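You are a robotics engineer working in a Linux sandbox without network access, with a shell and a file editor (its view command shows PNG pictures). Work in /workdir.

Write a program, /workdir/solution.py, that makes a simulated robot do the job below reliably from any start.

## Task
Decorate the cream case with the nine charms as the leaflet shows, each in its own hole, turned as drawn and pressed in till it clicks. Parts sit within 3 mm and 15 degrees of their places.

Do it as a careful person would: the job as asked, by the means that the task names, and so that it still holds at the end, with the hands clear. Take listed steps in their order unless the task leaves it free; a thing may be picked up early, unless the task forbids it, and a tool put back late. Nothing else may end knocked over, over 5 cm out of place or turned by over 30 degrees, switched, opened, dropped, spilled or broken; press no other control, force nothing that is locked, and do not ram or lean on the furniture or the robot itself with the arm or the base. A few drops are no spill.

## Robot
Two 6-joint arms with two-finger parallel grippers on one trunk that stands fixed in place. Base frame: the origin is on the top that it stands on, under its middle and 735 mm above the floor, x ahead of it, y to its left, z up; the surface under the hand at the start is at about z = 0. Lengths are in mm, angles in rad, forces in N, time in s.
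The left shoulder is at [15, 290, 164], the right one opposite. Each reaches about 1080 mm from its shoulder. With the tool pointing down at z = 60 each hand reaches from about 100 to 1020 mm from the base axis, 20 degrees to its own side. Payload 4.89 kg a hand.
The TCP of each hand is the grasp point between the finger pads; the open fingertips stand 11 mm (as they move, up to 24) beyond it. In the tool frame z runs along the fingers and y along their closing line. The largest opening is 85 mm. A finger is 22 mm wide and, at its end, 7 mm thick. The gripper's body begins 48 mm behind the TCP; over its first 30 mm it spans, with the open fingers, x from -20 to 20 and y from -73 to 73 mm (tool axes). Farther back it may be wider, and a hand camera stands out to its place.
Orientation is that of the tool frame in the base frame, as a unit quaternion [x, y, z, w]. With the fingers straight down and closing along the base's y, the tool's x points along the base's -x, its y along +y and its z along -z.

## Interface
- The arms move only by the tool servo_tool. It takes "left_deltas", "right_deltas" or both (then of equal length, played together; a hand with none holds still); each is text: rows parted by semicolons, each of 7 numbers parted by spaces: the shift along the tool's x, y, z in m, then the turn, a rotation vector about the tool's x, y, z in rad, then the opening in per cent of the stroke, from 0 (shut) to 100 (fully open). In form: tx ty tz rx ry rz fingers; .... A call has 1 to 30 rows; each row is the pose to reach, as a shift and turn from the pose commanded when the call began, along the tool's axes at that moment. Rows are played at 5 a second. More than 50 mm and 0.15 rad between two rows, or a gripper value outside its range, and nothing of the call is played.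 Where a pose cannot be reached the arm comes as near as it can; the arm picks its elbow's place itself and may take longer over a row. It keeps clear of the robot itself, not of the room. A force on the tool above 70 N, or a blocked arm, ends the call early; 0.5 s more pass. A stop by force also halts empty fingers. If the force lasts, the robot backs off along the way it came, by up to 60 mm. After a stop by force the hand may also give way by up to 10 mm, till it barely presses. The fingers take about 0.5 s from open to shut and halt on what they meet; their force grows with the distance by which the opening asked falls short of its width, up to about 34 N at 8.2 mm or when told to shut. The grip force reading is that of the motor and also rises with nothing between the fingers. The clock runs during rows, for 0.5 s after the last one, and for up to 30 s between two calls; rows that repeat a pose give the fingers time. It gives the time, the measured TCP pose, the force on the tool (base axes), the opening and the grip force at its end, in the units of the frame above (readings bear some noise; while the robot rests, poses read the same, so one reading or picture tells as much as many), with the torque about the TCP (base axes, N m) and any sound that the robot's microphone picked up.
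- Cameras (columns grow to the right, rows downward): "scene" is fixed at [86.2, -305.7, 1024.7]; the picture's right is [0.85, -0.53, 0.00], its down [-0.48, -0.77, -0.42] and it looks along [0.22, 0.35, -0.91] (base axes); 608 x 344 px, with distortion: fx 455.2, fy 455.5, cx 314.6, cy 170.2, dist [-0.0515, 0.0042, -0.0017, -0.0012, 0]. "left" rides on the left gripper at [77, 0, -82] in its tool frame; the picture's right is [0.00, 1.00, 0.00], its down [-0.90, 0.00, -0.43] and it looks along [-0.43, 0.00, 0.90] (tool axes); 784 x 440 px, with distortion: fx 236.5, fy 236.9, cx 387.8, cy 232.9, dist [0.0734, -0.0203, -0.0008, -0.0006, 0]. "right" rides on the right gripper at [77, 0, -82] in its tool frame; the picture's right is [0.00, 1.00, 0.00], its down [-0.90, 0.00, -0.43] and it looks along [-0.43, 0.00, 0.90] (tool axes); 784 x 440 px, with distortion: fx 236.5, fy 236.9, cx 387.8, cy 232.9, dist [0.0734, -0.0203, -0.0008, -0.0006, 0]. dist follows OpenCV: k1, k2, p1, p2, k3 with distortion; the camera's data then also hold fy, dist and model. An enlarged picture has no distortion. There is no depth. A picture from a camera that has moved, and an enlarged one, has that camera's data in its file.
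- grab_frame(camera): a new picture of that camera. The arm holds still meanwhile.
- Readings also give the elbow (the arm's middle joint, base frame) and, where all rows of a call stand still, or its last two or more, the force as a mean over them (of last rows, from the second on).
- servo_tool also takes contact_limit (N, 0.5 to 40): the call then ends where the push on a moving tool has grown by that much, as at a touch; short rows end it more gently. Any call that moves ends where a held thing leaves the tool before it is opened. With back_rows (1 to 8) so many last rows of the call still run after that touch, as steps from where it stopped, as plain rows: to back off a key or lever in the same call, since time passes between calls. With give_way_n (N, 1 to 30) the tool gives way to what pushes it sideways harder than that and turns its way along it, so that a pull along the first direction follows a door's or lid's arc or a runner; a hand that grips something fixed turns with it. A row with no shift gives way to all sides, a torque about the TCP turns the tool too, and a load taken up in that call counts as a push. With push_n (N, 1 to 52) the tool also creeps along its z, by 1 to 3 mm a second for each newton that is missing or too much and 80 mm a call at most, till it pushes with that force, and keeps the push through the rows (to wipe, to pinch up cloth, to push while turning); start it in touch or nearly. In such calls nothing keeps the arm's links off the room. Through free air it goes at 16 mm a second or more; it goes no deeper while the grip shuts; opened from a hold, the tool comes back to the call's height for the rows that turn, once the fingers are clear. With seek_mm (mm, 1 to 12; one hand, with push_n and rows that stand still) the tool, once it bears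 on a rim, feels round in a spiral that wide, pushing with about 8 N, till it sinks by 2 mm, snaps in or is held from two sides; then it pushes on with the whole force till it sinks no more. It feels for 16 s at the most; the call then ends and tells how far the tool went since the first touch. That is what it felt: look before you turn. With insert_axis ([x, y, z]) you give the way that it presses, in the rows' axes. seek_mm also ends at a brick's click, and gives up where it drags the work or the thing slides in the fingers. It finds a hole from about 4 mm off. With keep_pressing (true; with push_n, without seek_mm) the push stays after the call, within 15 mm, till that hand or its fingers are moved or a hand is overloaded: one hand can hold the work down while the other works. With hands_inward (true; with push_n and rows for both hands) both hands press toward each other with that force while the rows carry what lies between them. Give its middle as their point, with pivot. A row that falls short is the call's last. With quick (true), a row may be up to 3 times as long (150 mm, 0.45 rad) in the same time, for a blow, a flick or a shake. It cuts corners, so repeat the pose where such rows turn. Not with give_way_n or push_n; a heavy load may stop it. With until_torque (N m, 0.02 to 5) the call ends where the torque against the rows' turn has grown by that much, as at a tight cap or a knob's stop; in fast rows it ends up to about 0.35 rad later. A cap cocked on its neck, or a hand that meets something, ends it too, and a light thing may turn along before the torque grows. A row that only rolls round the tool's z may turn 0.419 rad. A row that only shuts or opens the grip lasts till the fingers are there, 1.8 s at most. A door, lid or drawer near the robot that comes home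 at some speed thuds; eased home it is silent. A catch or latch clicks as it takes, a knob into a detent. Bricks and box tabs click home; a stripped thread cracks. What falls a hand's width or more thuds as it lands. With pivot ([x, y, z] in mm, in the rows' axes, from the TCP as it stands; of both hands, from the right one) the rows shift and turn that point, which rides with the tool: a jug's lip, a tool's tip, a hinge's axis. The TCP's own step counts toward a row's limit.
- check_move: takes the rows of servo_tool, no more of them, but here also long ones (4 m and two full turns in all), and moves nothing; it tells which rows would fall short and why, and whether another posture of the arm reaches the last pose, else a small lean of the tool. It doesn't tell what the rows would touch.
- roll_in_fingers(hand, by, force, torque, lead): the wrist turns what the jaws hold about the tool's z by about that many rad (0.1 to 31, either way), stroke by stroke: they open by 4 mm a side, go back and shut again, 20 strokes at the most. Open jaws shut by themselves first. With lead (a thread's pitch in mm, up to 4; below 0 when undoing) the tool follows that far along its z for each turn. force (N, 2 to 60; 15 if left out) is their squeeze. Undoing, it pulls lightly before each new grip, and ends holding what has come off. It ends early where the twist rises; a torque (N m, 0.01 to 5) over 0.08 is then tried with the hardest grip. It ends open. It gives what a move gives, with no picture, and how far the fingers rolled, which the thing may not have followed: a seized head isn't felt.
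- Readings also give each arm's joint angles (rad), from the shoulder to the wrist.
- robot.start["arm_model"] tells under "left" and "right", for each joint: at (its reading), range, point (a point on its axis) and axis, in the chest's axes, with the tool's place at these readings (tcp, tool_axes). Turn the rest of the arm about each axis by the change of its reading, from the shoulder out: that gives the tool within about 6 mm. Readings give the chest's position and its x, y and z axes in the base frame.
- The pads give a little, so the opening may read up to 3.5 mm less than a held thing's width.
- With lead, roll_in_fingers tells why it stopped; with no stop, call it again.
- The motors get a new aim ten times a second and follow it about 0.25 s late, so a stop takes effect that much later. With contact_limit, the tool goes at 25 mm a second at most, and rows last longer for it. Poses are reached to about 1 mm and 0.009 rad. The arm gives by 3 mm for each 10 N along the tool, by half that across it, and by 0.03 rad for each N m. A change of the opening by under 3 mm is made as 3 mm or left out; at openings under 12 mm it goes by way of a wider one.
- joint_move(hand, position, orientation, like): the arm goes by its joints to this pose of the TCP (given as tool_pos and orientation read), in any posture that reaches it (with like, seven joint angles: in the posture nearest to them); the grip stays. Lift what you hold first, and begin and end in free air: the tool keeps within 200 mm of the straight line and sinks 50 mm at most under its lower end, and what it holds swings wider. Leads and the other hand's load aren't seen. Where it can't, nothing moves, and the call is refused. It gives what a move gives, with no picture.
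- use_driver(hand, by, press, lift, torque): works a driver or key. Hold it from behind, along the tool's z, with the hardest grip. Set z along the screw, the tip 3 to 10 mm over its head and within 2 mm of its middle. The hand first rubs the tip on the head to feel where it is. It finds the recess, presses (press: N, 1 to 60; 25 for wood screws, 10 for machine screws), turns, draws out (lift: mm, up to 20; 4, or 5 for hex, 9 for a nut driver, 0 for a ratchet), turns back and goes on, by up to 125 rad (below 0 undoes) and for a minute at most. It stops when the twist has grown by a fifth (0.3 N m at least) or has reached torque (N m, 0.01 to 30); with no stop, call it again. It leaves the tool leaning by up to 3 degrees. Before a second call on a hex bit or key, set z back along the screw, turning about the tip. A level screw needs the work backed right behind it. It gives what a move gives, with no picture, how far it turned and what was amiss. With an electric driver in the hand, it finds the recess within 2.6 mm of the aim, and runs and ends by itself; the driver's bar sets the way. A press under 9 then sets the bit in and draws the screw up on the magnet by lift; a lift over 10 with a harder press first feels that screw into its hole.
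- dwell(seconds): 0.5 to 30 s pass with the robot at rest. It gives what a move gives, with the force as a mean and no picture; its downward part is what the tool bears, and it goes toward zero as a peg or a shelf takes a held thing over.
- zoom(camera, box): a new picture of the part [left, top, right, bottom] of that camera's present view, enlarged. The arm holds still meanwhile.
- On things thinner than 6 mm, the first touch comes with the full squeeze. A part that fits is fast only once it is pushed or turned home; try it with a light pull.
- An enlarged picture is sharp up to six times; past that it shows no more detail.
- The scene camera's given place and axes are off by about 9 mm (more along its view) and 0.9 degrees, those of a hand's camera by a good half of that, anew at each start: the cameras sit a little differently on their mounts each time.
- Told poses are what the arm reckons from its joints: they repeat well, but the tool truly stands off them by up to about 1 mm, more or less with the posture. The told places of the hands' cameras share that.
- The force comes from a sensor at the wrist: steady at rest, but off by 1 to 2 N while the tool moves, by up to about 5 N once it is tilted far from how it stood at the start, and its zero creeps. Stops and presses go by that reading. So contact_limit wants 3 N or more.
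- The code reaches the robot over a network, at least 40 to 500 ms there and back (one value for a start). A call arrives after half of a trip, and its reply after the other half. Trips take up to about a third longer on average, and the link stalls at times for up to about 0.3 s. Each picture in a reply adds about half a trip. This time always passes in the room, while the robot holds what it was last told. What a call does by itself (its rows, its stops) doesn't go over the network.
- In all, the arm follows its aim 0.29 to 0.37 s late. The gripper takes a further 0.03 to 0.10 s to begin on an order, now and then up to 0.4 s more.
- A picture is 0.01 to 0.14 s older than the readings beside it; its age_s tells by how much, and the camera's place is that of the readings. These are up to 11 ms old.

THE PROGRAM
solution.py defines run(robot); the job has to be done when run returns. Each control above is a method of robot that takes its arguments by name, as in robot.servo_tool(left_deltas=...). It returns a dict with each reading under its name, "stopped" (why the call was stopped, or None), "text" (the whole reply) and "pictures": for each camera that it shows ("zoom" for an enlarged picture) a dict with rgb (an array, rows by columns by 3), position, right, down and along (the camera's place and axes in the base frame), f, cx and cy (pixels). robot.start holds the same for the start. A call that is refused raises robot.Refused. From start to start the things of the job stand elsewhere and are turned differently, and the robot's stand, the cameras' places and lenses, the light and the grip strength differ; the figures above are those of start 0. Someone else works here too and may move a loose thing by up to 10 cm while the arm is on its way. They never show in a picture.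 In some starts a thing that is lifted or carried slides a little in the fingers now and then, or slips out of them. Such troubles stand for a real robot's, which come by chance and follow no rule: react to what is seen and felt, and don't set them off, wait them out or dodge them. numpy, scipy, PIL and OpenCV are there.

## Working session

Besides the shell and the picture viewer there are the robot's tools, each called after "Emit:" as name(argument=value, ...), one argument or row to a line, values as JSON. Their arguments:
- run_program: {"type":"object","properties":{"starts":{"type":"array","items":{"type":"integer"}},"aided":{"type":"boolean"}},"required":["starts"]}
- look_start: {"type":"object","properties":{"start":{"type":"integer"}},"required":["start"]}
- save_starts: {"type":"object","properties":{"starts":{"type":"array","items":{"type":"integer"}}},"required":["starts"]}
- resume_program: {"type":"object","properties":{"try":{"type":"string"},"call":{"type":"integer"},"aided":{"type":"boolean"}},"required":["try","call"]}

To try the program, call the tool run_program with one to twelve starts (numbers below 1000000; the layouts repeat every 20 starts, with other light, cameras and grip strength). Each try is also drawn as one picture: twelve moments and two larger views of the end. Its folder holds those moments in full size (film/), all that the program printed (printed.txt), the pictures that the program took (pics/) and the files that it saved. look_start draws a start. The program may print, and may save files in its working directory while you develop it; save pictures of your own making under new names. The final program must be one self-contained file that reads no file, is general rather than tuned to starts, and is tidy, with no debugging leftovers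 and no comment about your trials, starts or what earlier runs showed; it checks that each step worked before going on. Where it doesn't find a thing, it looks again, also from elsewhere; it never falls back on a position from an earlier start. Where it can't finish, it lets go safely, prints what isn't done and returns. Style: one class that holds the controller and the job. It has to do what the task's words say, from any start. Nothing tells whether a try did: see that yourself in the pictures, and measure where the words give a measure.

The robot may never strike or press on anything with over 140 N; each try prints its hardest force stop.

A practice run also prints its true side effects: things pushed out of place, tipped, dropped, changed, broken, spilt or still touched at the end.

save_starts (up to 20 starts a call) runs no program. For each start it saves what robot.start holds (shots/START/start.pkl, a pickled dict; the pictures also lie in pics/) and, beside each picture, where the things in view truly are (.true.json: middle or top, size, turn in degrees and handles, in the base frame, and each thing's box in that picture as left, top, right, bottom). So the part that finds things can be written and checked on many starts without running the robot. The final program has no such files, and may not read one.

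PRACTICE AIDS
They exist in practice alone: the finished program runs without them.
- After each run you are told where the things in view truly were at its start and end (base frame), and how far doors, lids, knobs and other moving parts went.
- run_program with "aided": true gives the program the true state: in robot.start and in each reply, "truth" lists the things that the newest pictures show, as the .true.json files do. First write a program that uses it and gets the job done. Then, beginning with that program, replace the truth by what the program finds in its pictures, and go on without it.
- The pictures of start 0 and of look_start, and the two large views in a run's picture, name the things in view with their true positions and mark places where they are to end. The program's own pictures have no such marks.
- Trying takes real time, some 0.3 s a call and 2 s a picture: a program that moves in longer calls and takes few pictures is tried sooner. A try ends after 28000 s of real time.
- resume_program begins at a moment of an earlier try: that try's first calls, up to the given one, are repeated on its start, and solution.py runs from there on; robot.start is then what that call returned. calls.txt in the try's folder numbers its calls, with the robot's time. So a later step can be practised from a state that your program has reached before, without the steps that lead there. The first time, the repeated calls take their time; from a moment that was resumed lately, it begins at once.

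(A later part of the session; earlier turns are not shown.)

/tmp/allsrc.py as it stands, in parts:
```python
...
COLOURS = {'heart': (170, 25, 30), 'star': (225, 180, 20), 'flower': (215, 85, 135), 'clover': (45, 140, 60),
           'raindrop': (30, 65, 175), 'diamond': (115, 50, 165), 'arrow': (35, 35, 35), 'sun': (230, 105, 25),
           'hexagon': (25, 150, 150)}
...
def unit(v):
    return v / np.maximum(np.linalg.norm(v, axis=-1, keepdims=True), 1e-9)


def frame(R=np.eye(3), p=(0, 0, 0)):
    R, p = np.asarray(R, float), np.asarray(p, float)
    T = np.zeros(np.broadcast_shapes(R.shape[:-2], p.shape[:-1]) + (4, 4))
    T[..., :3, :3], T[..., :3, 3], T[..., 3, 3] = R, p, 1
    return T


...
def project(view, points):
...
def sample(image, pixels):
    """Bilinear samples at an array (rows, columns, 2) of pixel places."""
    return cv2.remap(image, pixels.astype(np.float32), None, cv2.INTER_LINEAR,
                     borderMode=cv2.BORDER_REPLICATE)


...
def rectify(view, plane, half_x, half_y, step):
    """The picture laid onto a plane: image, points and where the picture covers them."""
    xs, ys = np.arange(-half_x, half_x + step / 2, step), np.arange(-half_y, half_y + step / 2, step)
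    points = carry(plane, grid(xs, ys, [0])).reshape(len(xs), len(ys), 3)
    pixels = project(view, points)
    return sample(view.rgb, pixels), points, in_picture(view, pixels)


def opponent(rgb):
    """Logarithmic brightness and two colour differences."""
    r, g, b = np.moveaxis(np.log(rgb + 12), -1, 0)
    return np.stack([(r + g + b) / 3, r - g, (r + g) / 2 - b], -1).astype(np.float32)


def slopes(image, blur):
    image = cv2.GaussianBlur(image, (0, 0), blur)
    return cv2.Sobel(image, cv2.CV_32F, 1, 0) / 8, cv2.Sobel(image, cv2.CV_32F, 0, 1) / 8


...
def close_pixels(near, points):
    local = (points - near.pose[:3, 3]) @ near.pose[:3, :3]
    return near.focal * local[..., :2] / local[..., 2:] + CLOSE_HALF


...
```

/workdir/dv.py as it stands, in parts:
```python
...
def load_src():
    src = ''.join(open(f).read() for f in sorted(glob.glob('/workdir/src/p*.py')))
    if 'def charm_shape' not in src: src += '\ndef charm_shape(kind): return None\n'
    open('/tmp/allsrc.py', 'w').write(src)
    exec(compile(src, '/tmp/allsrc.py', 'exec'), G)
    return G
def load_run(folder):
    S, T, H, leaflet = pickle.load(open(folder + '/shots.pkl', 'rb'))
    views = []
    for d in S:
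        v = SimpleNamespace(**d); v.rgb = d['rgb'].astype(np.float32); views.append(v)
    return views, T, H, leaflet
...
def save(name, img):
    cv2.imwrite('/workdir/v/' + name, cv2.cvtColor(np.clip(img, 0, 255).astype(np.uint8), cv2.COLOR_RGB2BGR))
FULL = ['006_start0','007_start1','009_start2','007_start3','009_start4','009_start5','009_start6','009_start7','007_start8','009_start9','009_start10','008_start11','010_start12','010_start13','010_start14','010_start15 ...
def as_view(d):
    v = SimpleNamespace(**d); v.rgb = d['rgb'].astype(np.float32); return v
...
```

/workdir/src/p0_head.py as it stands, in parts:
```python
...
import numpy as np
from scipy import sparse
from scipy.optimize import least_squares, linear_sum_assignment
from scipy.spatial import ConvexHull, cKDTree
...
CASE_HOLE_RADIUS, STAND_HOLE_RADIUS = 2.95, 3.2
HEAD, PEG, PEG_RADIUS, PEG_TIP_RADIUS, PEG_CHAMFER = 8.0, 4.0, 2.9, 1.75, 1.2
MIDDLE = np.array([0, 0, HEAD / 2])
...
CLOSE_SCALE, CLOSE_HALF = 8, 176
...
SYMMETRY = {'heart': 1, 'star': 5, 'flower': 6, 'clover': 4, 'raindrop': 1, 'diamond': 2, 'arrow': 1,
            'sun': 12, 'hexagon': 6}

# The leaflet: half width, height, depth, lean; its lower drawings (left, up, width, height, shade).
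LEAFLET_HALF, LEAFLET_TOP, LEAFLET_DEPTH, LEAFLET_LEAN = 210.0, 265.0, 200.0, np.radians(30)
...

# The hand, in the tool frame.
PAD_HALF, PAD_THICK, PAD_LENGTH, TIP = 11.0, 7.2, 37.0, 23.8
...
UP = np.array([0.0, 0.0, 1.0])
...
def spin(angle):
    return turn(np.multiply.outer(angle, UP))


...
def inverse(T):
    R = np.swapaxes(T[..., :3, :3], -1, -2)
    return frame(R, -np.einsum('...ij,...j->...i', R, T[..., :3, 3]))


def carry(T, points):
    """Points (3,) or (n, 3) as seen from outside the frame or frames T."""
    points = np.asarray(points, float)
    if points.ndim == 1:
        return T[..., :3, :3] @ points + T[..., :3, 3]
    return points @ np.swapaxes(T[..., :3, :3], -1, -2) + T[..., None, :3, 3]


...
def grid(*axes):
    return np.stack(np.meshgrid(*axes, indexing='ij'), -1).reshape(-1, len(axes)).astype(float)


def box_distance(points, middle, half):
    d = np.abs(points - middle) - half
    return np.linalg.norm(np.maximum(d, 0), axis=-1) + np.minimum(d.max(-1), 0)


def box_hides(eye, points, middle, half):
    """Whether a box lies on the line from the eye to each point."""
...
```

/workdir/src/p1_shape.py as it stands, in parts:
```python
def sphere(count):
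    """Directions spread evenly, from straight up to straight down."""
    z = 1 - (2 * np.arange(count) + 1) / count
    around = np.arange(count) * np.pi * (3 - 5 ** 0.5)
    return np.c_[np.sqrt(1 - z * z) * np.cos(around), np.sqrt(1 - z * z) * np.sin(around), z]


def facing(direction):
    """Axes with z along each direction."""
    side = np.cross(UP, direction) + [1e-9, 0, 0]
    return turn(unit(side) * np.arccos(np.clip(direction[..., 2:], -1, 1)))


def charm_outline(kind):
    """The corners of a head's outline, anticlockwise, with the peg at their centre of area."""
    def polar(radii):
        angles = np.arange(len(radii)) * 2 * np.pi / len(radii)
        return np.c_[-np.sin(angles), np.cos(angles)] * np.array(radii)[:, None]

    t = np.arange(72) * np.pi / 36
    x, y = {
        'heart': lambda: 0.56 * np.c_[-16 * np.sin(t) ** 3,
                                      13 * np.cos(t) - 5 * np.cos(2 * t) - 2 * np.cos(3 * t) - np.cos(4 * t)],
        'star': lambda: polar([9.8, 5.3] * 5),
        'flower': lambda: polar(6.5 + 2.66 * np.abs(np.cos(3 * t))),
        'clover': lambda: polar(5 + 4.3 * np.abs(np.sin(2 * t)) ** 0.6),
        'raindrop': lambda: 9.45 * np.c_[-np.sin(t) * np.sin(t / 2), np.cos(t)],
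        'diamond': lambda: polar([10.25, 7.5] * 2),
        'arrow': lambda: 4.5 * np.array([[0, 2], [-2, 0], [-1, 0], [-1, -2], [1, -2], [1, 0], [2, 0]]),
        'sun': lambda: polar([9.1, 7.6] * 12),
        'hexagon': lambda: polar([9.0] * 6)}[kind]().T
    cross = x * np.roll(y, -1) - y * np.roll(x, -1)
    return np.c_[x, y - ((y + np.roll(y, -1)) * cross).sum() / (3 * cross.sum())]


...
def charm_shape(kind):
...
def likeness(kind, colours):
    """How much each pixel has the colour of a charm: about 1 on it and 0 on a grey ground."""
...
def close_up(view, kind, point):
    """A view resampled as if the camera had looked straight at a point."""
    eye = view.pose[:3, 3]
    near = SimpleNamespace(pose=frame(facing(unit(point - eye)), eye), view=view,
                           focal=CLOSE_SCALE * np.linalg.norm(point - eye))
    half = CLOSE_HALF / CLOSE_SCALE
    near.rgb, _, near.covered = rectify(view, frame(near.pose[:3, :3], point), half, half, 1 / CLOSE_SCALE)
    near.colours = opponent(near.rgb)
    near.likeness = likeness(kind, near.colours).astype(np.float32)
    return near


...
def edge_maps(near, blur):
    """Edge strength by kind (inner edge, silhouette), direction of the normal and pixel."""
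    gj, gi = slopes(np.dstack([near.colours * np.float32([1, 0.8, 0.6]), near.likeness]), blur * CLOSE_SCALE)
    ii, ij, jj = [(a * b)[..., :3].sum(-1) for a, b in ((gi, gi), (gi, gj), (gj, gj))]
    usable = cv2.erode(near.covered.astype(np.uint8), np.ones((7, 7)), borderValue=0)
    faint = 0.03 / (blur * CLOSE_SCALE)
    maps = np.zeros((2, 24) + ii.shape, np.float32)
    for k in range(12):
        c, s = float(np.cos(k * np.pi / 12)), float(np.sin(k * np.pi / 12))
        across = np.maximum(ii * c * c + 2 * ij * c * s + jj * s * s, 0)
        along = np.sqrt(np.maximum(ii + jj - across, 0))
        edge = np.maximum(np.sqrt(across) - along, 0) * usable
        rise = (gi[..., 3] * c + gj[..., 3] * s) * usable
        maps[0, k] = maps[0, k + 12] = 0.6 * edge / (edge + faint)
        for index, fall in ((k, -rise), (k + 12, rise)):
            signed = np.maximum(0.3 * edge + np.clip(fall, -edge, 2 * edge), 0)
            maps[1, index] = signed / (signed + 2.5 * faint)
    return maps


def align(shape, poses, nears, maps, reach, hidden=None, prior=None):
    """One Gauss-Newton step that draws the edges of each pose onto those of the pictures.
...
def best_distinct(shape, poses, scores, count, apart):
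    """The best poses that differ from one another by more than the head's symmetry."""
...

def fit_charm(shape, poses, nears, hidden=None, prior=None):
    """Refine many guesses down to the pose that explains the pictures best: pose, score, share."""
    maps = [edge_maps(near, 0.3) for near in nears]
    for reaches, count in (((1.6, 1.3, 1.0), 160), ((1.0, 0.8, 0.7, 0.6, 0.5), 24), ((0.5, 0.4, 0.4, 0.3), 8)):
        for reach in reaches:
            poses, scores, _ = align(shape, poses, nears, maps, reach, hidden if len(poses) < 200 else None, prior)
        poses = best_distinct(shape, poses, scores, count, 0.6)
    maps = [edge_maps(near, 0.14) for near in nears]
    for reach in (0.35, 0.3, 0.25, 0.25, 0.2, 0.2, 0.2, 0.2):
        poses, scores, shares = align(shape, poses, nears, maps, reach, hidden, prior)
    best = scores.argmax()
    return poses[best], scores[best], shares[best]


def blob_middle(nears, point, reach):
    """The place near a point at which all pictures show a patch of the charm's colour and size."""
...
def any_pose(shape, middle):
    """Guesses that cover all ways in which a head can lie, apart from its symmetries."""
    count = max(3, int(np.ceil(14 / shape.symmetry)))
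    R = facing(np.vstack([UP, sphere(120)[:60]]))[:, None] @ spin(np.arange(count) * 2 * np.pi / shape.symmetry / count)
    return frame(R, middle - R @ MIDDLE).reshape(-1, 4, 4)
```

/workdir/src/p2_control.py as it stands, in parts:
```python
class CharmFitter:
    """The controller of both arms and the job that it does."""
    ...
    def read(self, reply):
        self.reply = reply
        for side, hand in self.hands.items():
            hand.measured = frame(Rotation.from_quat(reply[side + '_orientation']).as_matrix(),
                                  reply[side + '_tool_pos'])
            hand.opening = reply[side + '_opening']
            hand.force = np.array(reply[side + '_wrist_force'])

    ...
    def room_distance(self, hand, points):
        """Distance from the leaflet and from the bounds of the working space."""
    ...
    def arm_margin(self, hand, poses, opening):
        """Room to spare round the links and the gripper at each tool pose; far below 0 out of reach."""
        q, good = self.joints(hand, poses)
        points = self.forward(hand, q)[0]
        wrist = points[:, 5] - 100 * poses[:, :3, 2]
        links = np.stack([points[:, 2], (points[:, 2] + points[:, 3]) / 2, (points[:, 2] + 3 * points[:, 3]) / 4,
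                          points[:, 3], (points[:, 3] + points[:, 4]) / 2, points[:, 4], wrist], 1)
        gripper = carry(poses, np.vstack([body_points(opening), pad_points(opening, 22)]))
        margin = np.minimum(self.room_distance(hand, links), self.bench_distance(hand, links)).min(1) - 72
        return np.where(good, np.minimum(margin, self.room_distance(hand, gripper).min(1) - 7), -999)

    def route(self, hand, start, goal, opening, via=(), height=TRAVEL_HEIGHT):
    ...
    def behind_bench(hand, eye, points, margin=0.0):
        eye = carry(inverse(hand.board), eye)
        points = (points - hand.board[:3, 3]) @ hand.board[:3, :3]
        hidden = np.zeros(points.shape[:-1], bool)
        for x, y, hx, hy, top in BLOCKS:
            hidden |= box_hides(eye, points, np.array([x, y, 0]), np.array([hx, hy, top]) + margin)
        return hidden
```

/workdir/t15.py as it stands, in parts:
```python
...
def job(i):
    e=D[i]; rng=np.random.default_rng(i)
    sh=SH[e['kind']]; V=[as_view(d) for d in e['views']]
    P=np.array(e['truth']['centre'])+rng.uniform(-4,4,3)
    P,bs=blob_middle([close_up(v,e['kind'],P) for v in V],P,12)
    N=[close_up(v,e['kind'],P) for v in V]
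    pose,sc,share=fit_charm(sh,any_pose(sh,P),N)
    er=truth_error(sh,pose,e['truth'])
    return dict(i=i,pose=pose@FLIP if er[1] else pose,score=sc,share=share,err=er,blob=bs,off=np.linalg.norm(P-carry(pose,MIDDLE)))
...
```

View /workdir/v/a.png

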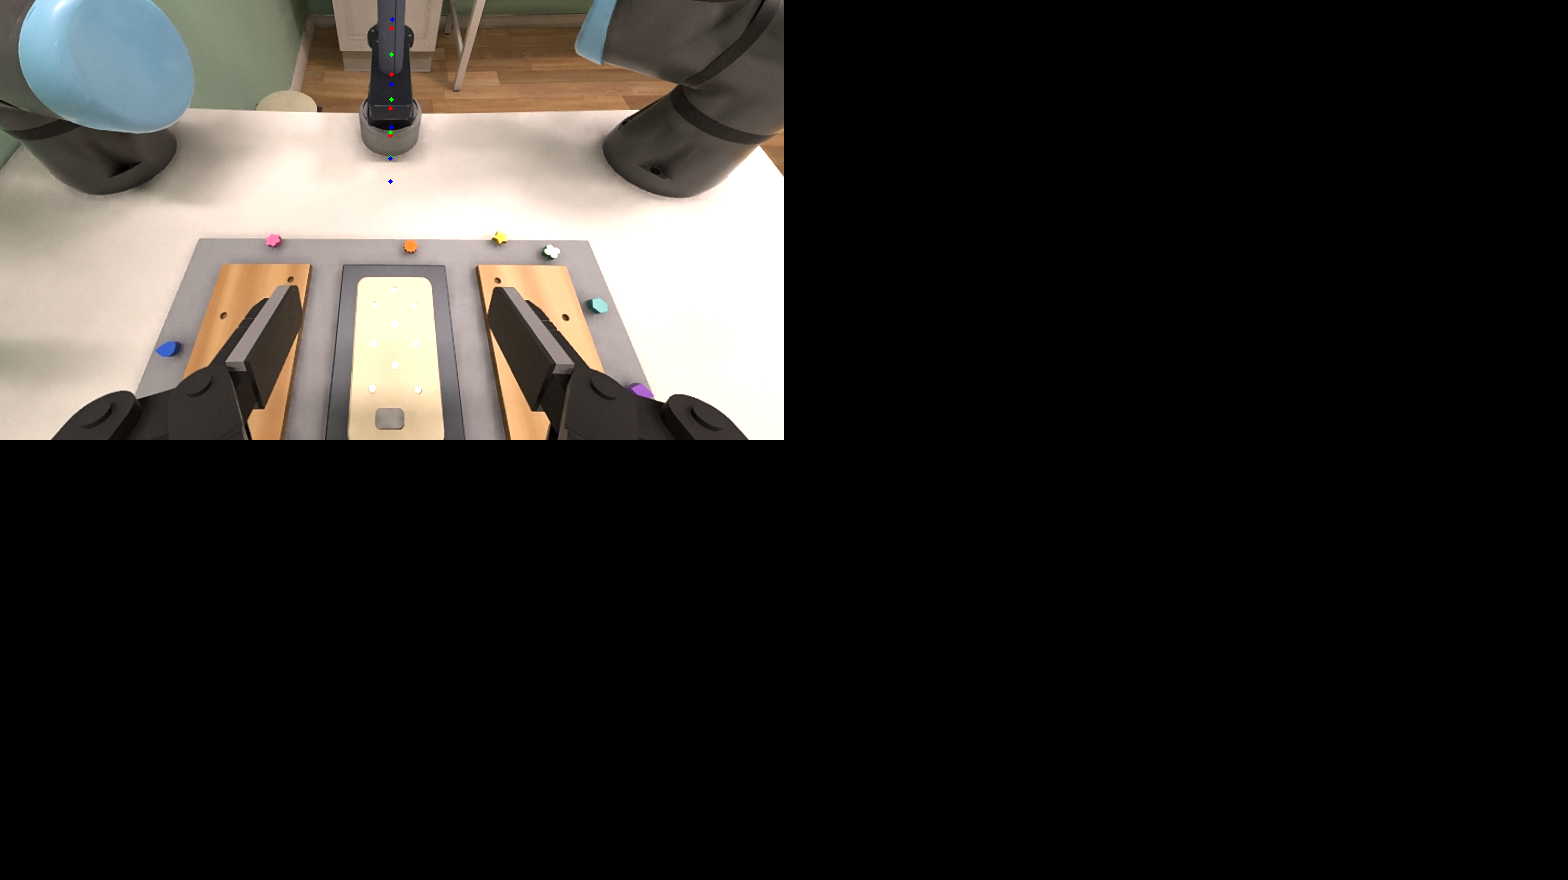

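```bash
cd /workdir && cat > t10.py <<'EOF'
from dv import *
globals().update(load_src())
CAL=pickle.load(open('cal.pkl','rb'))
ims=[]
for n in (10,16):
    views,T,H,lf=load_run('runs/'+FULL[n])
    for v in [v for v in views if v.tag=='survey'][1::2]:
        v.pose=v.tool@CAL[n][v.side][0]; im=cv2.resize(v.rgb*1.6,None,fx=2,fy=2)
        print(v.pose[:3,3])
        for z in range(0,251,50):
            for x,col in ((0,(255,0,0)),(50,(0,255,0)),(100,(0,0,255))):
                p=project(v,np.array([x,0,z],float)); cv2.circle(im,tuple(np.round(2*p).astype(int)),3,col,-1)
        c=int(np.clip(2*project(v,np.array([0,0,100.]))[0]-250,0,1068)); ims.append(im[:300,c:c+500])
st=pickle.load(open('shots/9/start.pkl','rb')); p=st['pictures']['scene']
for n in (9,1,3):
    st=pickle.load(open(f'shots/{n}/start.pkl','rb')); p=st['pictures']['scene']
    v=SimpleNamespace(pose=frame(np.array([p['right'],p['down'],p['along']]).T,p['position']),fx=p['f'],fy=p['fy'],cx=p['cx'],cy=p['cy'],dist=p['dist'])
    im=cv2.resize(p['rgb'].astype(np.float32),None,fx=2.5,fy=2.5)
    for z in range(0,451,50):
        for x,col in ((0,(255,0,0)),(50,(0,255,0)),(100,(0,0,255))):
            cv2.circle(im,tuple(np.round(2.5*project(v,np.array([x,0,z],float))).astype(int)),3,col,-1)
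    ims.append(im[-300:,550:1050])
save('a.png',np.vstack([np.hstack(ims[:3]),np.hstack(ims[3:6])]))
EOF
python t10.py
```

```text
[184.43363199 197.54359709 327.35087856]
[178.44659589 193.68965193 323.88462341]
[ 187.80746981 -283.20381366  326.27479805]
```

View /workdir/v/a.png

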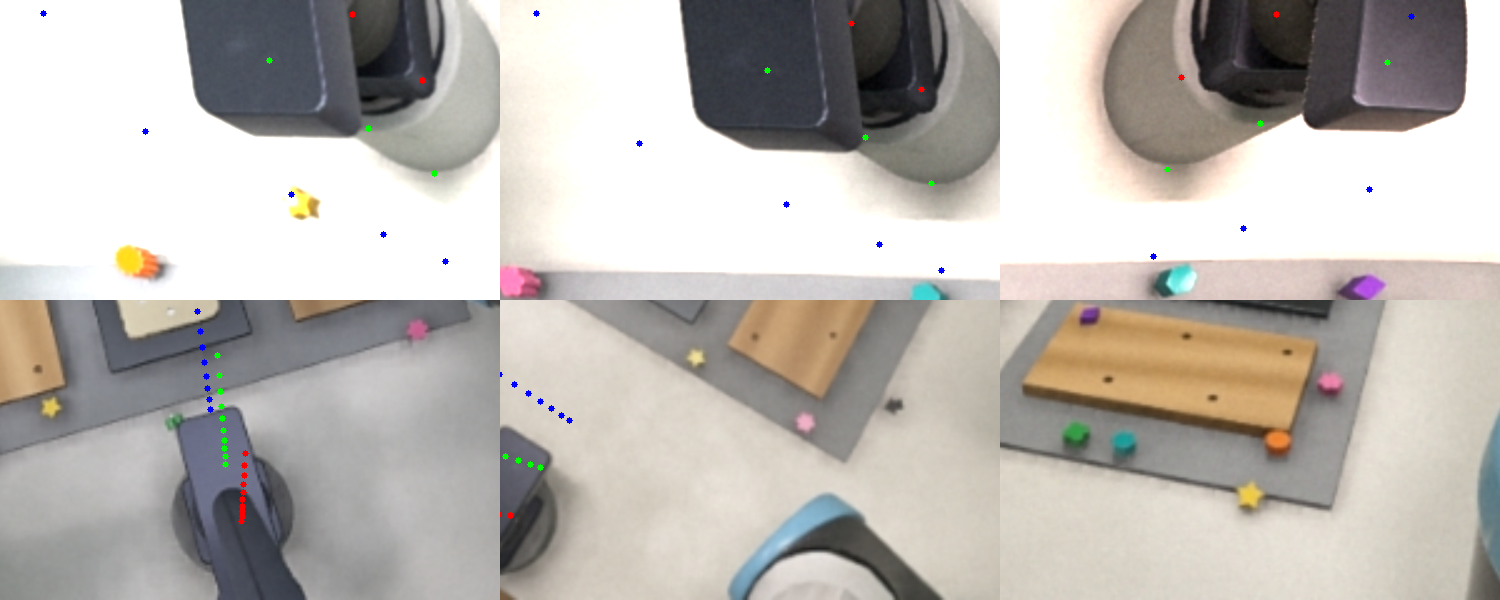

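```bash
cd /workdir && python - <<'EOF'
s=open('src/p0_head.py').read()
s=s.replace("# The hand, in the tool frame.","""# The robot's own post, as boxes in the base frame: middle and half size.
POST = np.array([[[0, 0, 22], [44, 44, 22]], [[0, 0, 75], [34, 34, 30]], [[15, 0, 132], [56, 26, 30]],
                 [[-20, 0, 300], [42, 22, 150]]], float)

# The hand, in the tool frame.""")
s=s.replace("from scipy import sparse\n","from numpy.lib.stride_tricks import sliding_window_view\nfrom scipy import sparse\n")
open('src/p0_head.py','w').write(s)
s=open('src/p2_control.py').read()
s=s.replace("""        return np.where(good, np.minimum(margin, self.room_distance(hand, gripper).min(1) - 7), -999)
""","""        margin = np.minimum(margin, self.room_distance(hand, gripper).min(1) - 7)
        for middle, half in POST:
            margin = np.minimum(margin, box_distance(gripper, middle, half).min(1) - 6)
        return np.where(good, margin, -999)
""")
s=s.replace("""        eye = carry(inverse(hand.board), eye)
        points = (points - hand.board[:3, 3]) @ hand.board[:3, :3]
        hidden = np.zeros(points.shape[:-1], bool)
""","""        hidden = np.any([box_hides(eye, points, middle, half + 6) for middle, half in POST], 0)
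        eye = carry(inverse(hand.board), eye)
        points = (points - hand.board[:3, 3]) @ hand.board[:3, :3]
""")
open('src/p2_control.py','w').write(s)
s=open('src/p1_shape.py').read()
a=s.index("def fit_charm(")
s=s[:a]+'''def coarse_poses(shape, nears, point):
    """The likeliest of all ways in which a head can lie within 9 mm of a point."""
    count = max(4, int(np.ceil(24 / shape.symmetry)))
    spins = spin(np.arange(count) * 2 * np.pi / shape.symmetry / count)
    R = (facing(np.vstack([UP, sphere(220)[:110]]))[:, None] @ spins).reshape(-1, 3, 3)
    tables = []
    for near in nears:
        cells = near.coarse[..., 4:-5, 4:-5].reshape(2, 24, 43, CLOSE_SCALE, 43, CLOSE_SCALE).max((3, 5))
        cells = cells - np.float32([0.2, 0.38])[:, None, None, None]
        windows = sliding_window_view(cells, (19, 19), (2, 3)).reshape(-1, 19 * 19)
        local = np.swapaxes(R, 1, 2) @ near.pose[:3, :3]
        entry = shape.eyes.query(-local[..., 2])[1]
        points, tangents, length, outer = [column[entry] for column in shape.edges]
        i, j, _ = np.moveaxis(np.clip(np.round((points - MIDDLE) @ local) + 12, 0, 24).astype(int), -1, 0)
        ti, tj, _ = np.moveaxis(tangents @ local, -1, 0)
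        index = ((outer * 24 + np.round(np.arctan2(ti, -tj) * 12 / np.pi).astype(int) % 24) * 25 + i) * 25 + j
        rows = np.arange(len(R) + 1) * length.shape[1]
        tables.append(sparse.csr_matrix((np.float32(length).ravel(), index.ravel(), rows),
                                        (len(R), len(windows))) @ windows)
    best = np.argsort(-sum(table.max(1) for table in tables))[:500]
    places = grid(*[np.arange(-9, 10)] * 3)
    places = places[np.linalg.norm(places, axis=1) < 9.4]
    total = sum(table[best][:, (np.round(places @ near.pose[:3, :2]).astype(int) + 9) @ [19, 1]]
                for table, near in zip(tables, nears))
    poses = frame(R[best], point + places[total.argmax(1)] - R[best] @ MIDDLE)
    return poses[np.argsort(-total.max(1))[:190]]


def fit_charm(shape, poses, nears, hidden=None, prior=None):
    """Refine many guesses down to the pose that explains the pictures best: pose, score, share."""
    maps = [near.coarse for near in nears]
    for reaches, count in (((1.1, 0.9, 0.8, 0.7, 0.6), 40), ((0.6, 0.5, 0.4, 0.4, 0.3), 8)):
        for reach in reaches:
            poses, scores, _ = align(shape, poses, nears, maps, reach, hidden, prior)
        poses = best_distinct(shape, poses, scores, count, 0.6)
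    maps = [edge_maps(near, 0.14) for near in nears]
    for reach in (0.35, 0.3, 0.25, 0.25, 0.2, 0.2, 0.2, 0.2):
        poses, scores, shares = align(shape, poses, nears, maps, reach, hidden, prior)
    best = scores.argmax()
    return poses[best], scores[best], shares[best]
'''
s=s.replace("""    near.likeness = likeness(kind, near.colours).astype(np.float32)
""","""    near.likeness, near.mirrors = likeness(kind, near.colours).astype(np.float32), kind == 'arrow'
    near.coarse = edge_maps(near, 0.27)
""")
s=s.replace("""            signed = np.maximum(0.3 * edge + np.clip(fall, -edge, 2 * edge), 0)
""","""            fall = np.clip(fall, -edge, 2 * edge)
            signed = np.maximum(1.5 * edge + 0.5 * fall if near.mirrors else 0.3 * edge + fall, 0)
""")
open('src/p1_shape.py','w').write(s)
s=open('t15.py').read()
s=s.replace("    P,bs=blob_middle([close_up(v,e['kind'],P) for v in V],P,12)\n","    bs=0\n").replace("any_pose(sh,P),N)","coarse_poses(sh,N,P),N,lambda v,p: CharmFitter.behind_bench(SimpleNamespace(board=e['board']),v.pose[:3,3],p,-0.5))")
open('t15.py','w').write(s)
EOF
export OMP_NUM_THREADS=1 OPENBLAS_NUM_THREADS=1; time python t15.py
```

```text
36 4 heart 3 tilt 30 blob 0.00 off 8.8 score -34 share 0.07 [-3.1  5.7  4.4] 53.7 66.0
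96 11 flower 3 tilt 90 blob 0.00 off 4.3 score 77 share 0.84 [-0.2  0.4 -0.2] 0.3 55.2
111 12 hexagon 3 tilt 90 blob 0.00 off 9.0 score -26 share 0.20 [ 3.8 -2.1 -2.3] 16.5 -8.6
172 share [0.77 0.86 0.92 0.97] pos [-0.03  0.06 -0.4 ] [0.44 0.33 0.67] tilt [0.7 1.9 4.3] yaw [ 0.3  0.6 18. ]
real	1m18.712s
user	2m24.433s
sys	0m6.317s
```

```bash
cd /workdir
cat > t16.py <<'EOF'
from dv import *
globals().update(load_src())
D=pickle.load(open('set.pkl','rb')); R=pickle.load(open('fits.pkl','rb'))
ims=[]
for k in COLOURS:
    sh=charm_shape(k); acc=0; n=0; pegs=[]
    for e,r in zip(D,R):
        if e['kind']!=k or r['share']<0.8: continue
        for d in e['views']:
            v=as_view(d); P=r['pose']; dz=unit(P[:3,:3].T@(v.pose[:3,3]-P[:3,3]))[2]
            if abs(dz)<0.7: continue
            plane=P@frame(p=[0,0,8 if dz>0 else 0])
            im,_,_=rectify(v,plane,12,12,0.06)
            gx,gy=slopes(opponent(im),1.5); g=np.sqrt((gx**2+gy**2).sum(-1)); g=g/(g+0.02)
            if dz<0:
                im2,_,_=rectify(v,P@frame(p=[0,0,-4]),12,12,0.06); pegs.append(im2)
            acc=acc+g+g[::-1]; n+=2
    a=acc/n; a=(a-a.min())/(a.max()-a.min())*255
    im=np.dstack([a]*3).astype(np.float32)
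    o=sh.outline; 
    for p,q in zip(o,np.roll(o,-1,0)):
        m=max(1,int(np.linalg.norm(q-p)/0.8))
        for s in np.arange(m)/m:
            c=(p+s*(q-p))/0.06+200; cv2.circle(im,(int(round(c[1])),int(round(c[0]))),1,(255,0,0),-1)
    if pegs:
        pm=np.mean(pegs,0)[130:270,130:270]*1.3; cv2.circle(pm,(70,70),int(1.75/0.06),(0,255,0),1); im[130:270,130:270]=pm
    ims.append(im[:400,:400])
    print(k,n//2,len(pegs),np.ptp(o,axis=0).round(2),[e['truth']['size'] for e in D if e['kind']==k][0])
save('a.png',np.vstack([np.hstack(ims[i:i+3]) for i in (0,3,6)]))
EOF
python t16.py
```

```text
heart 26 0 [17.92 16.18] [18.0, 16.0, 12.0]
star 47 0 [18.64 17.73] [19.0, 18.0, 12.0]
flower 48 3 [16.55 18.32] [17.0, 18.0, 12.0]
clover 51 6 [15.71 15.71] [16.0, 16.0, 12.0]
raindrop 47 0 [14.55 18.9 ] [15.0, 19.0, 12.0]
diamond 54 0 [15.  20.5] [15.0, 21.0, 12.0]
arrow 49 3 [18. 18.] [18.0, 18.0, 12.0]
sun 52 6 [18.2 18.2] [19.0, 19.0, 12.0]
hexagon 54 0 [15.59 18.  ] [16.0, 18.0, 12.0]
```

View /workdir/v/a.png

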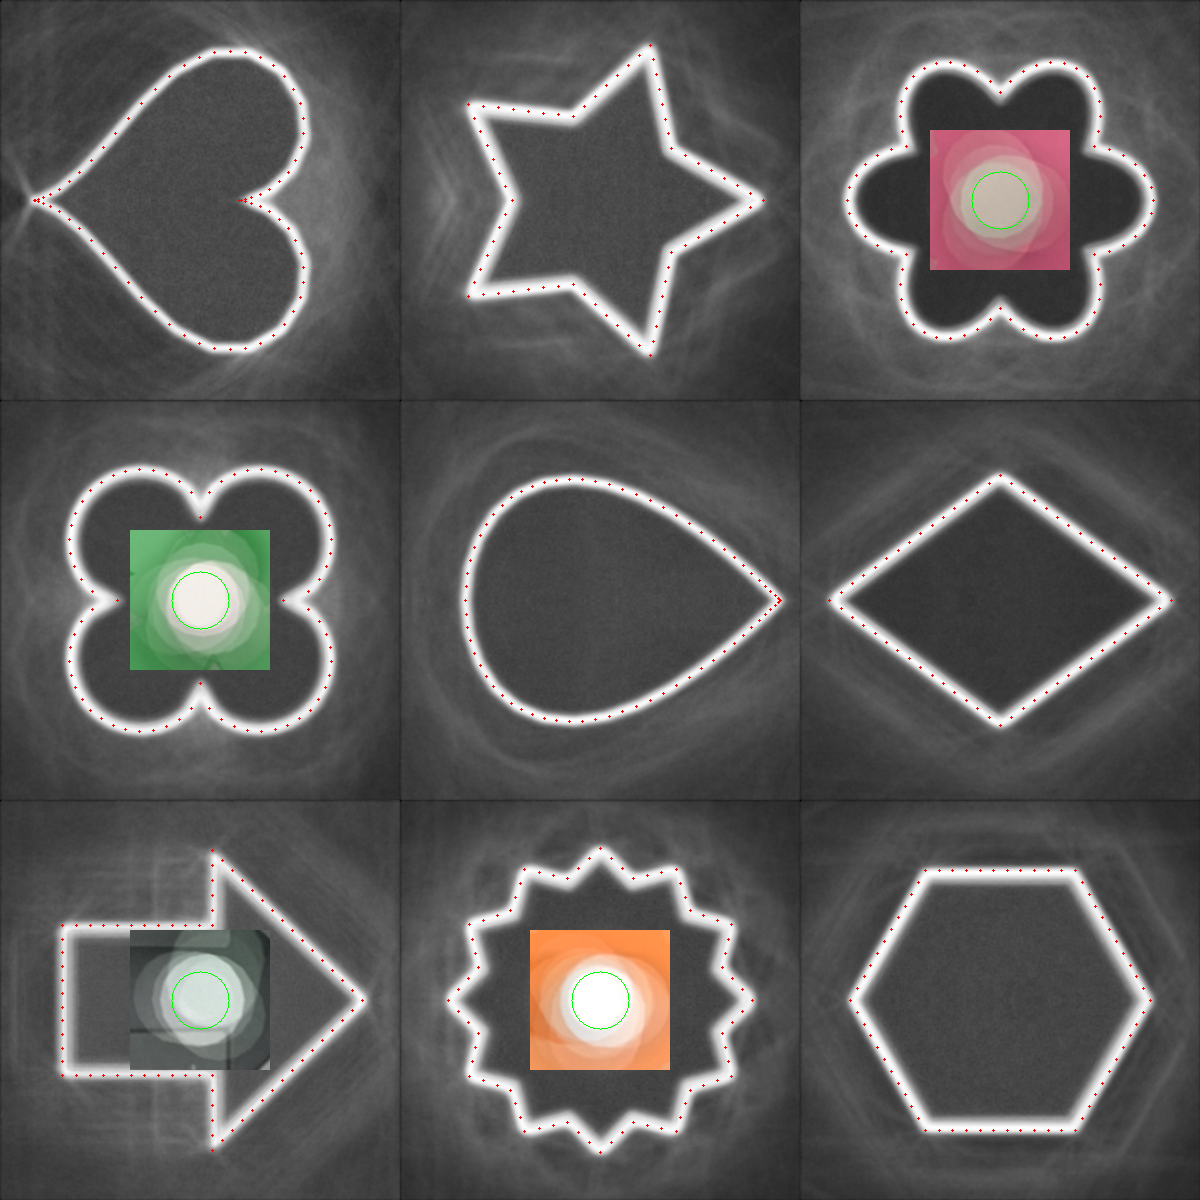

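```bash
cd /workdir && cat > t17.py <<'EOF'
from dv import *
globals().update(load_src())
D=pickle.load(open('set.pkl','rb')); R=pickle.load(open('fits.pkl','rb'))
ims=[]
for k in COLOURS:
    print(k,sorted(round(np.degrees(np.arccos(r['pose'][2,2]))) for e,r in zip(D,R) if e['kind']==k and r['share']>0.7), 'truth',sorted(e['truth'].get('tilt',0) for e in D if e['kind']==k if e['truth'].get('tilt',0)))
for k in ('heart','raindrop'):
    sh=charm_shape(k); print(k, sh.outline[:,1].min(), sh.outline[:,1].max())
    for e,r in zip(D,R):
        if e['kind']!=k or r['share']<0.8: continue
        for d in e['views']:
            v=as_view(d); P=r['pose']; dd=unit(P[:3,:3].T@(v.pose[:3,3]-P[:3,3]))
            if dd[2]>0.0 or abs(dd[1])>0.85: continue
            n=close_up(v,k,carry(P,[0,0,-2])); im=cv2.resize(n.rgb[126:227,126:227]*1.3,None,fx=3,fy=3,interpolation=cv2.INTER_CUBIC)
            for pts,col in ((sh.peg[:12],(0,255,0)),(sh.peg[12:],(0,0,255)),(sh.peg[12:]*[1,1,0],(0,255,255)),(np.array([[0,y,-4] for y in (-3,-2,-1,0)]),(255,0,255))):
                for p in close_pixels(n,carry(P,pts)): cv2.circle(im,(int((p[1]-125.5)*3),int((p[0]-125.5)*3)),2,col,-1)
            cv2.putText(im,f"{k} {e['start']}",(3,15),0,0.5,(255,255,0)); ims.append(im)
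ims=ims[:10]
while len(ims)%5: ims.append(ims[0]*0)
save('a.png',np.vstack([np.hstack(ims[i:i+5]) for i in range(0,len(ims),5)]))
EOF
python t17.py
```

```text
heart [9, 29, 29, 29, 29, 30, 30, 30, 30, 30, 30, 30, 30, 31, 31, 90, 90, 90] truth [9, 30, 30, 30, 30, 30, 30, 30, 30, 30, 30, 30, 30, 30, 30, 30, 90, 90, 90]
star [0, 0, 0, 1, 1, 1, 1, 1, 1, 1, 1, 2, 26, 28, 29, 29, 30, 40, 91] truth [24, 30, 30, 30, 30, 40, 90]
flower [0, 0, 0, 0, 0, 1, 1, 1, 1, 1, 1, 1, 1, 1, 50, 53, 54, 90, 90, 179] truth [49, 52, 53, 90, 90, 180]
clover [0, 0, 0, 0, 0, 1, 1, 1, 1, 1, 1, 1, 1, 2, 31, 43, 56, 89, 179, 179] truth [30, 43, 55, 90, 180, 180]
raindrop [0, 0, 0, 0, 0, 0, 0, 1, 1, 1, 1, 1, 1, 1, 1, 37, 90, 90, 90] truth [37, 90, 90, 90]
diamond [0, 0, 0, 0, 1, 1, 1, 1, 1, 1, 1, 2, 2, 2, 2, 2, 3, 3, 90, 92] truth [90, 90]
arrow [1, 1, 1, 1, 1, 2, 2, 2, 2, 2, 2, 3, 3, 4, 39, 39, 50, 91, 176] truth [37, 40, 52, 90, 180]
sun [0, 0, 0, 0, 0, 1, 1, 1, 1, 1, 1, 1, 2, 2, 2, 49, 178, 179, 179] truth [48, 180, 180, 180]
hexagon [0, 0, 0, 0, 1, 1, 1, 1, 1, 1, 1, 1, 1, 1, 1, 2, 2, 2, 90] truth [90, 90]
heart -9.97547833931232 6.206406676551774
raindrop -8.103427219377151 10.796572780622848
```

View /workdir/v/a.png

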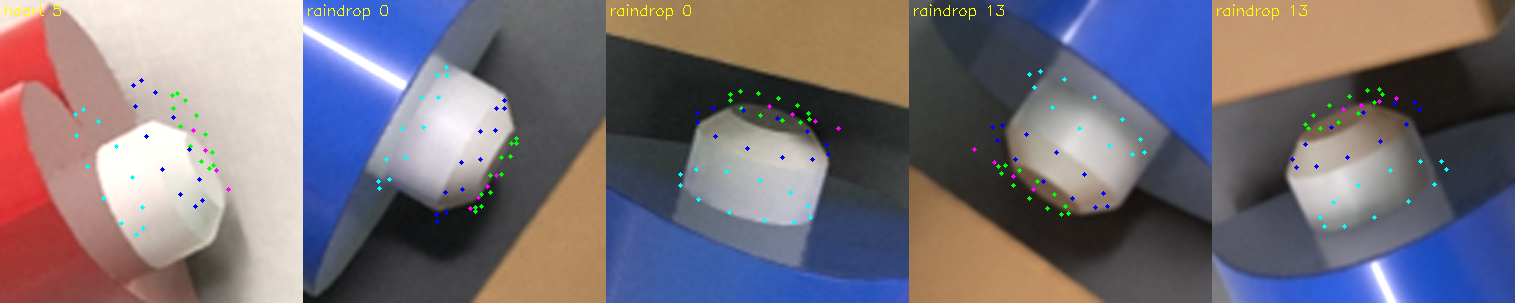

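```bash
cd /workdir && cat > t18.py <<'EOF'
from dv import *
globals().update(load_src())
D=pickle.load(open('set.pkl','rb')); R=pickle.load(open('fits.pkl','rb'))
ys=np.arange(-3,2.01,0.05); rs=np.arange(2.4,3.2,0.05)
for k in COLOURS:
    sh=charm_shape(k)
    for e,r in zip(D,R):
        if e['kind']!=k or r['share']<0.77 or e['truth'].get('tilt',0)<80: continue
        S=np.zeros((len(ys),len(rs))); cnt=0
        for d in e['views']:
            v=as_view(d); P=r['pose']; dd=unit(P[:3,:3].T@(v.pose[:3,3]-P[:3,3]))
            if dd[2]>0.15: continue
            gx,gy=slopes(opponent(v.rgb),1.0)
            side=unit(np.cross(dd,UP)); back=np.cross(side,UP); back*=-np.sign(back@dd)
            pts=[(s*side,z,s*side) for s in (1,-1) for z in np.linspace(-2.6,-1.0,8)] if dd[2]>-0.9 else []
            if dd[2]<-0.3: pts+=[(np.cos(a)*side-np.sin(a)*back,0,np.cos(a)*side-np.sin(a)*back) for a in np.linspace(0.2,np.pi-0.2,14)]
            for u,z,nn in pts:
                Q=u*rs[None,:,None]+np.array([0,1,0])*ys[:,None,None]+[0,0,z]
                Q=Q@P[:3,:3].T+P[:3,3]; px=project(v,Q); dn=unit(project(v,Q+P[:3,:3]@nn*0.1)-px)
                g=np.linalg.norm(sample(gx,px)*dn[...,:1]+sample(gy,px)*dn[...,1:],axis=-1); S+=g/(g+0.04); cnt+=1
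        if cnt:
            i,j=np.unravel_index(S.argmax(),S.shape); print(k,e['start'],e['truth']['tilt'],'y',ys[i].round(2),'r',rs[j].round(2),'score',(S.max()/cnt).round(2),cnt)
EOF
python t18.py
```

```text
heart 5 90 y -1.7 r 2.85 score 0.67 32
heart 15 90 y -1.15 r 2.85 score 0.87 16
heart 17 90 y -1.8 r 2.8 score 0.81 60
star 14 90 y 0.1 r 2.85 score 0.74 16
flower 2 180 y -0.05 r 2.7 score 0.69 42
flower 11 90 y 0.1 r 2.8 score 0.86 32
flower 19 90 y 0.05 r 2.85 score 0.79 46
clover 9 90 y -0.4 r 2.8 score 0.84 30
clover 12 180 y 0.25 r 2.8 score 0.74 58
clover 16 180 y -0.0 r 2.75 score 0.63 74
raindrop 0 90 y -0.0 r 2.8 score 0.63 32
raindrop 3 90 y 0.4 r 2.7 score 0.63 46
raindrop 13 90 y 0.55 r 2.9 score 0.81 32
diamond 4 90 y 0.15 r 2.8 score 0.88 16
diamond 12 90 y 0.5 r 2.85 score 0.65 46
arrow 3 180 y 0.4 r 2.8 score 0.62 58
arrow 14 90 y -0.2 r 2.8 score 0.58 46
sun 2 180 y -0.0 r 2.8 score 0.73 58
sun 12 180 y -0.0 r 2.85 score 0.63 90
sun 13 180 y -0.05 r 2.75 score 0.73 74
hexagon 8 90 y 0.1 r 2.85 score 0.78 46
```

```bash
cd /workdir && python - <<'EOF'
s=open('src/p0_head.py').read()
s=s.replace("= 8.0, 4.0, 2.9, 1.75, 1.2","= 8.0, 4.0, 2.8, 1.7, 1.1")
s=s.replace("'sun': 12, 'hexagon': 6}\n","'sun': 12, 'hexagon': 6}\nPEG_OFFSET = {'heart': -1.7, 'raindrop': 0.3}  # along y, from the head's centre of area\n")
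open('src/p0_head.py','w').write(s)
s=open('src/p1_shape.py').read()
s=s.replace("with the peg at their centre of area.","with the peg at the origin.")
s=s.replace("y - ((y + np.roll(y, -1)) * cross).sum() / (3 * cross.sum())]","y - ((y + np.roll(y, -1)) * cross).sum() / (3 * cross.sum()) - PEG_OFFSET.get(kind, 0)]")
open('src/p1_shape.py','w').write(s)
EOF
export OMP_NUM_THREADS=1 OPENBLAS_NUM_THREADS=1; python t15.py | tail -4; cat > t19.py <<'EOF'
from dv import *
globals().update(load_src())
from multiprocessing import Pool
cv2.setNumThreads(1)
D=pickle.load(open('set.pkl','rb')); R=pickle.load(open('fits.pkl','rb'))
def job(k):
    sh=charm_shape(k); base=sh.edges; out={}
    for e,r in zip(D,R):
        if e['kind']!=k or r['share']<0.8: continue
        N=[close_up(as_view(d),k,carry(r['pose'],MIDDLE)) for d in e['views']]; M=[edge_maps(n,0.14) for n in N]
        for sc in (1.01,1,0.99,0.98,0.97):
          for hz in (1,0.975):
            sh.edges=((base[0]-MIDDLE)*[sc,sc,hz]+MIDDLE,)+base[1:]
            P=r['pose'][None]
            for _ in range(5): P,s,_2=align(sh,P,N,M,0.25)
            dep=[]
            for n,m in zip(N,M):
                Q=P
                for _ in range(14): Q,_1,_2=align(sh,Q,[n],[m],0.25)
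                # depth from the apparent size: residual scale
                dep.append((Q[0,:3,3]-P[0,:3,3])@n.pose[:3,2])
            out.setdefault((sc,hz),[]).append((s[0],np.median(dep)))
    return k+' '+' | '.join(f"{a[0]}/{a[1]}: {np.mean(v,0)[0]:.1f} {np.mean(v,0)[1]:+.2f}" for a,v in out.items())
with Pool(2) as p: print(*p.map(job,list(COLOURS)),sep='\n')
EOF
time python t19.py
```

```text
36 4 heart 3 tilt 30 blob 0.00 off 9.5 score -34 share 0.07 [-5.9  6.1  3.6] 47.7 -41.6
96 11 flower 3 tilt 90 blob 0.00 off 4.3 score 77 share 0.84 [-0.2  0.4 -0.2] 0.3 55.2
111 12 hexagon 3 tilt 90 blob 0.00 off 9.0 score -26 share 0.20 [ 3.8 -2.1 -2.3] 16.5 -8.6
172 share [0.77 0.86 0.92 0.97] pos [-0.03  0.06 -0.4 ] [0.44 0.33 0.66] tilt [0.7 1.9 4.3] yaw [ 0.3  0.6 18. ]
heart 1.01/1: 87.1 +1.02 | 1.01/0.975: 86.9 +0.46 | 1/1: 88.3 +0.14 | 1/0.975: 87.3 -0.37 | 0.99/1: 87.7 -0.74 | 0.99/0.975: 86.4 -1.26 | 0.98/1: 84.9 -1.59 | 0.98/0.975: 82.8 -2.12 | 0.97/1: 80.2 -2.41 | 0.97/0.975: 77.6 -2.98
star 1.01/1: 89.7 +2.16 | 1.01/0.975: 92.6 +1.85 | 1/1: 94.7 +1.35 | 1/0.975: 96.7 +1.02 | 0.99/1: 97.6 +0.55 | 0.99/0.975: 98.9 +0.20 | 0.98/1: 98.4 -0.26 | 0.98/0.975: 99.3 -0.64 | 0.97/1: 97.5 -1.10 | 0.97/0.975: 98.0 -1.41
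flower 1.01/1: 83.8 +2.21 | 1.01/0.975: 86.3 +1.88 | 1/1: 87.9 +1.23 | 1/0.975: 89.7 +0.87 | 0.99/1: 89.0 +0.22 | 0.99/0.975: 90.1 -0.15 | 0.98/1: 87.2 -0.72 | 0.98/0.975: 87.1 -1.14 | 0.97/1: 82.5 -1.71 | 0.97/0.975: 82.0 -2.12
clover 1.01/1: 94.0 +1.87 | 1.01/0.975: 95.8 +1.55 | 1/1: 97.4 +0.82 | 1/0.975: 98.6 +0.52 | 0.99/1: 97.9 -0.22 | 0.99/0.975: 98.3 -0.53 | 0.98/1: 95.6 -1.22 | 0.98/0.975: 95.1 -1.54 | 0.97/1: 90.2 -2.12 | 0.97/0.975: 89.1 -2.47
raindrop 1.01/1: 69.8 +1.59 | 1.01/0.975: 70.6 +1.20 | 1/1: 73.1 +0.62 | 1/0.975: 73.3 +0.20 | 0.99/1: 73.5 -0.37 | 0.99/0.975: 73.0 -0.76 | 0.98/1: 71.4 -1.34 | 0.98/0.975: 70.1 -1.71 | 0.97/1: 66.4 -2.30 | 0.97/0.975: 64.7 -2.64
diamond 1.01/1: 73.0 +1.73 | 1.01/0.975: 74.6 +1.37 | 1/1: 76.8 +0.88 | 1/0.975: 77.8 +0.51 | 0.99/1: 78.6 +0.01 | 0.99/0.975: 78.8 -0.35 | 0.98/1: 78.0 -0.85 | 0.98/0.975: 77.7 -1.21 | 0.97/1: 75.4 -1.70 | 0.97/0.975: 74.5 -2.08
arrow 1.01/1: 93.3 +1.91 | 1.01/0.975: 94.5 +1.76 | 1/1: 97.6 +1.20 | 1/0.975: 98.8 +0.96 | 0.99/1: 99.7 +0.35 | 0.99/0.975: 100.7 +0.10 | 0.98/1: 100.5 -0.49 | 0.98/0.975: 101.2 -0.64 | 0.97/1: 98.8 -1.26 | 0.97/0.975: 98.8 -1.49
sun 1.01/1: 80.1 +1.99 | 1.01/0.975: 82.5 +1.72 | 1/1: 85.7 +1.03 | 1/0.975: 87.5 +0.72 | 0.99/1: 88.7 +0.07 | 0.99/0.975: 89.7 -0.25 | 0.98/1: 89.0 -0.89 | 0.98/0.975: 89.0 -1.21 | 0.97/1: 86.3 -1.79 | 0.97/0.975: 85.7 -2.14
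hexagon 1.01/1: 70.7 +3.17 | 1.01/0.975: 73.5 +2.89 | 1/1: 79.4 +2.22 | 1/0.975: 81.6 +1.87 | 0.99/1: 84.4 +1.18 | 0.99/0.975: 85.6 +0.83 | 0.98/1: 86.2 +0.14 | 0.98/0.975: 86.5 -0.20 | 0.97/1: 84.7 -0.85 | 0.97/0.975: 84.1 -1.23
real	0m35.880s
user	1m1.871s
sys	0m1.557s
```

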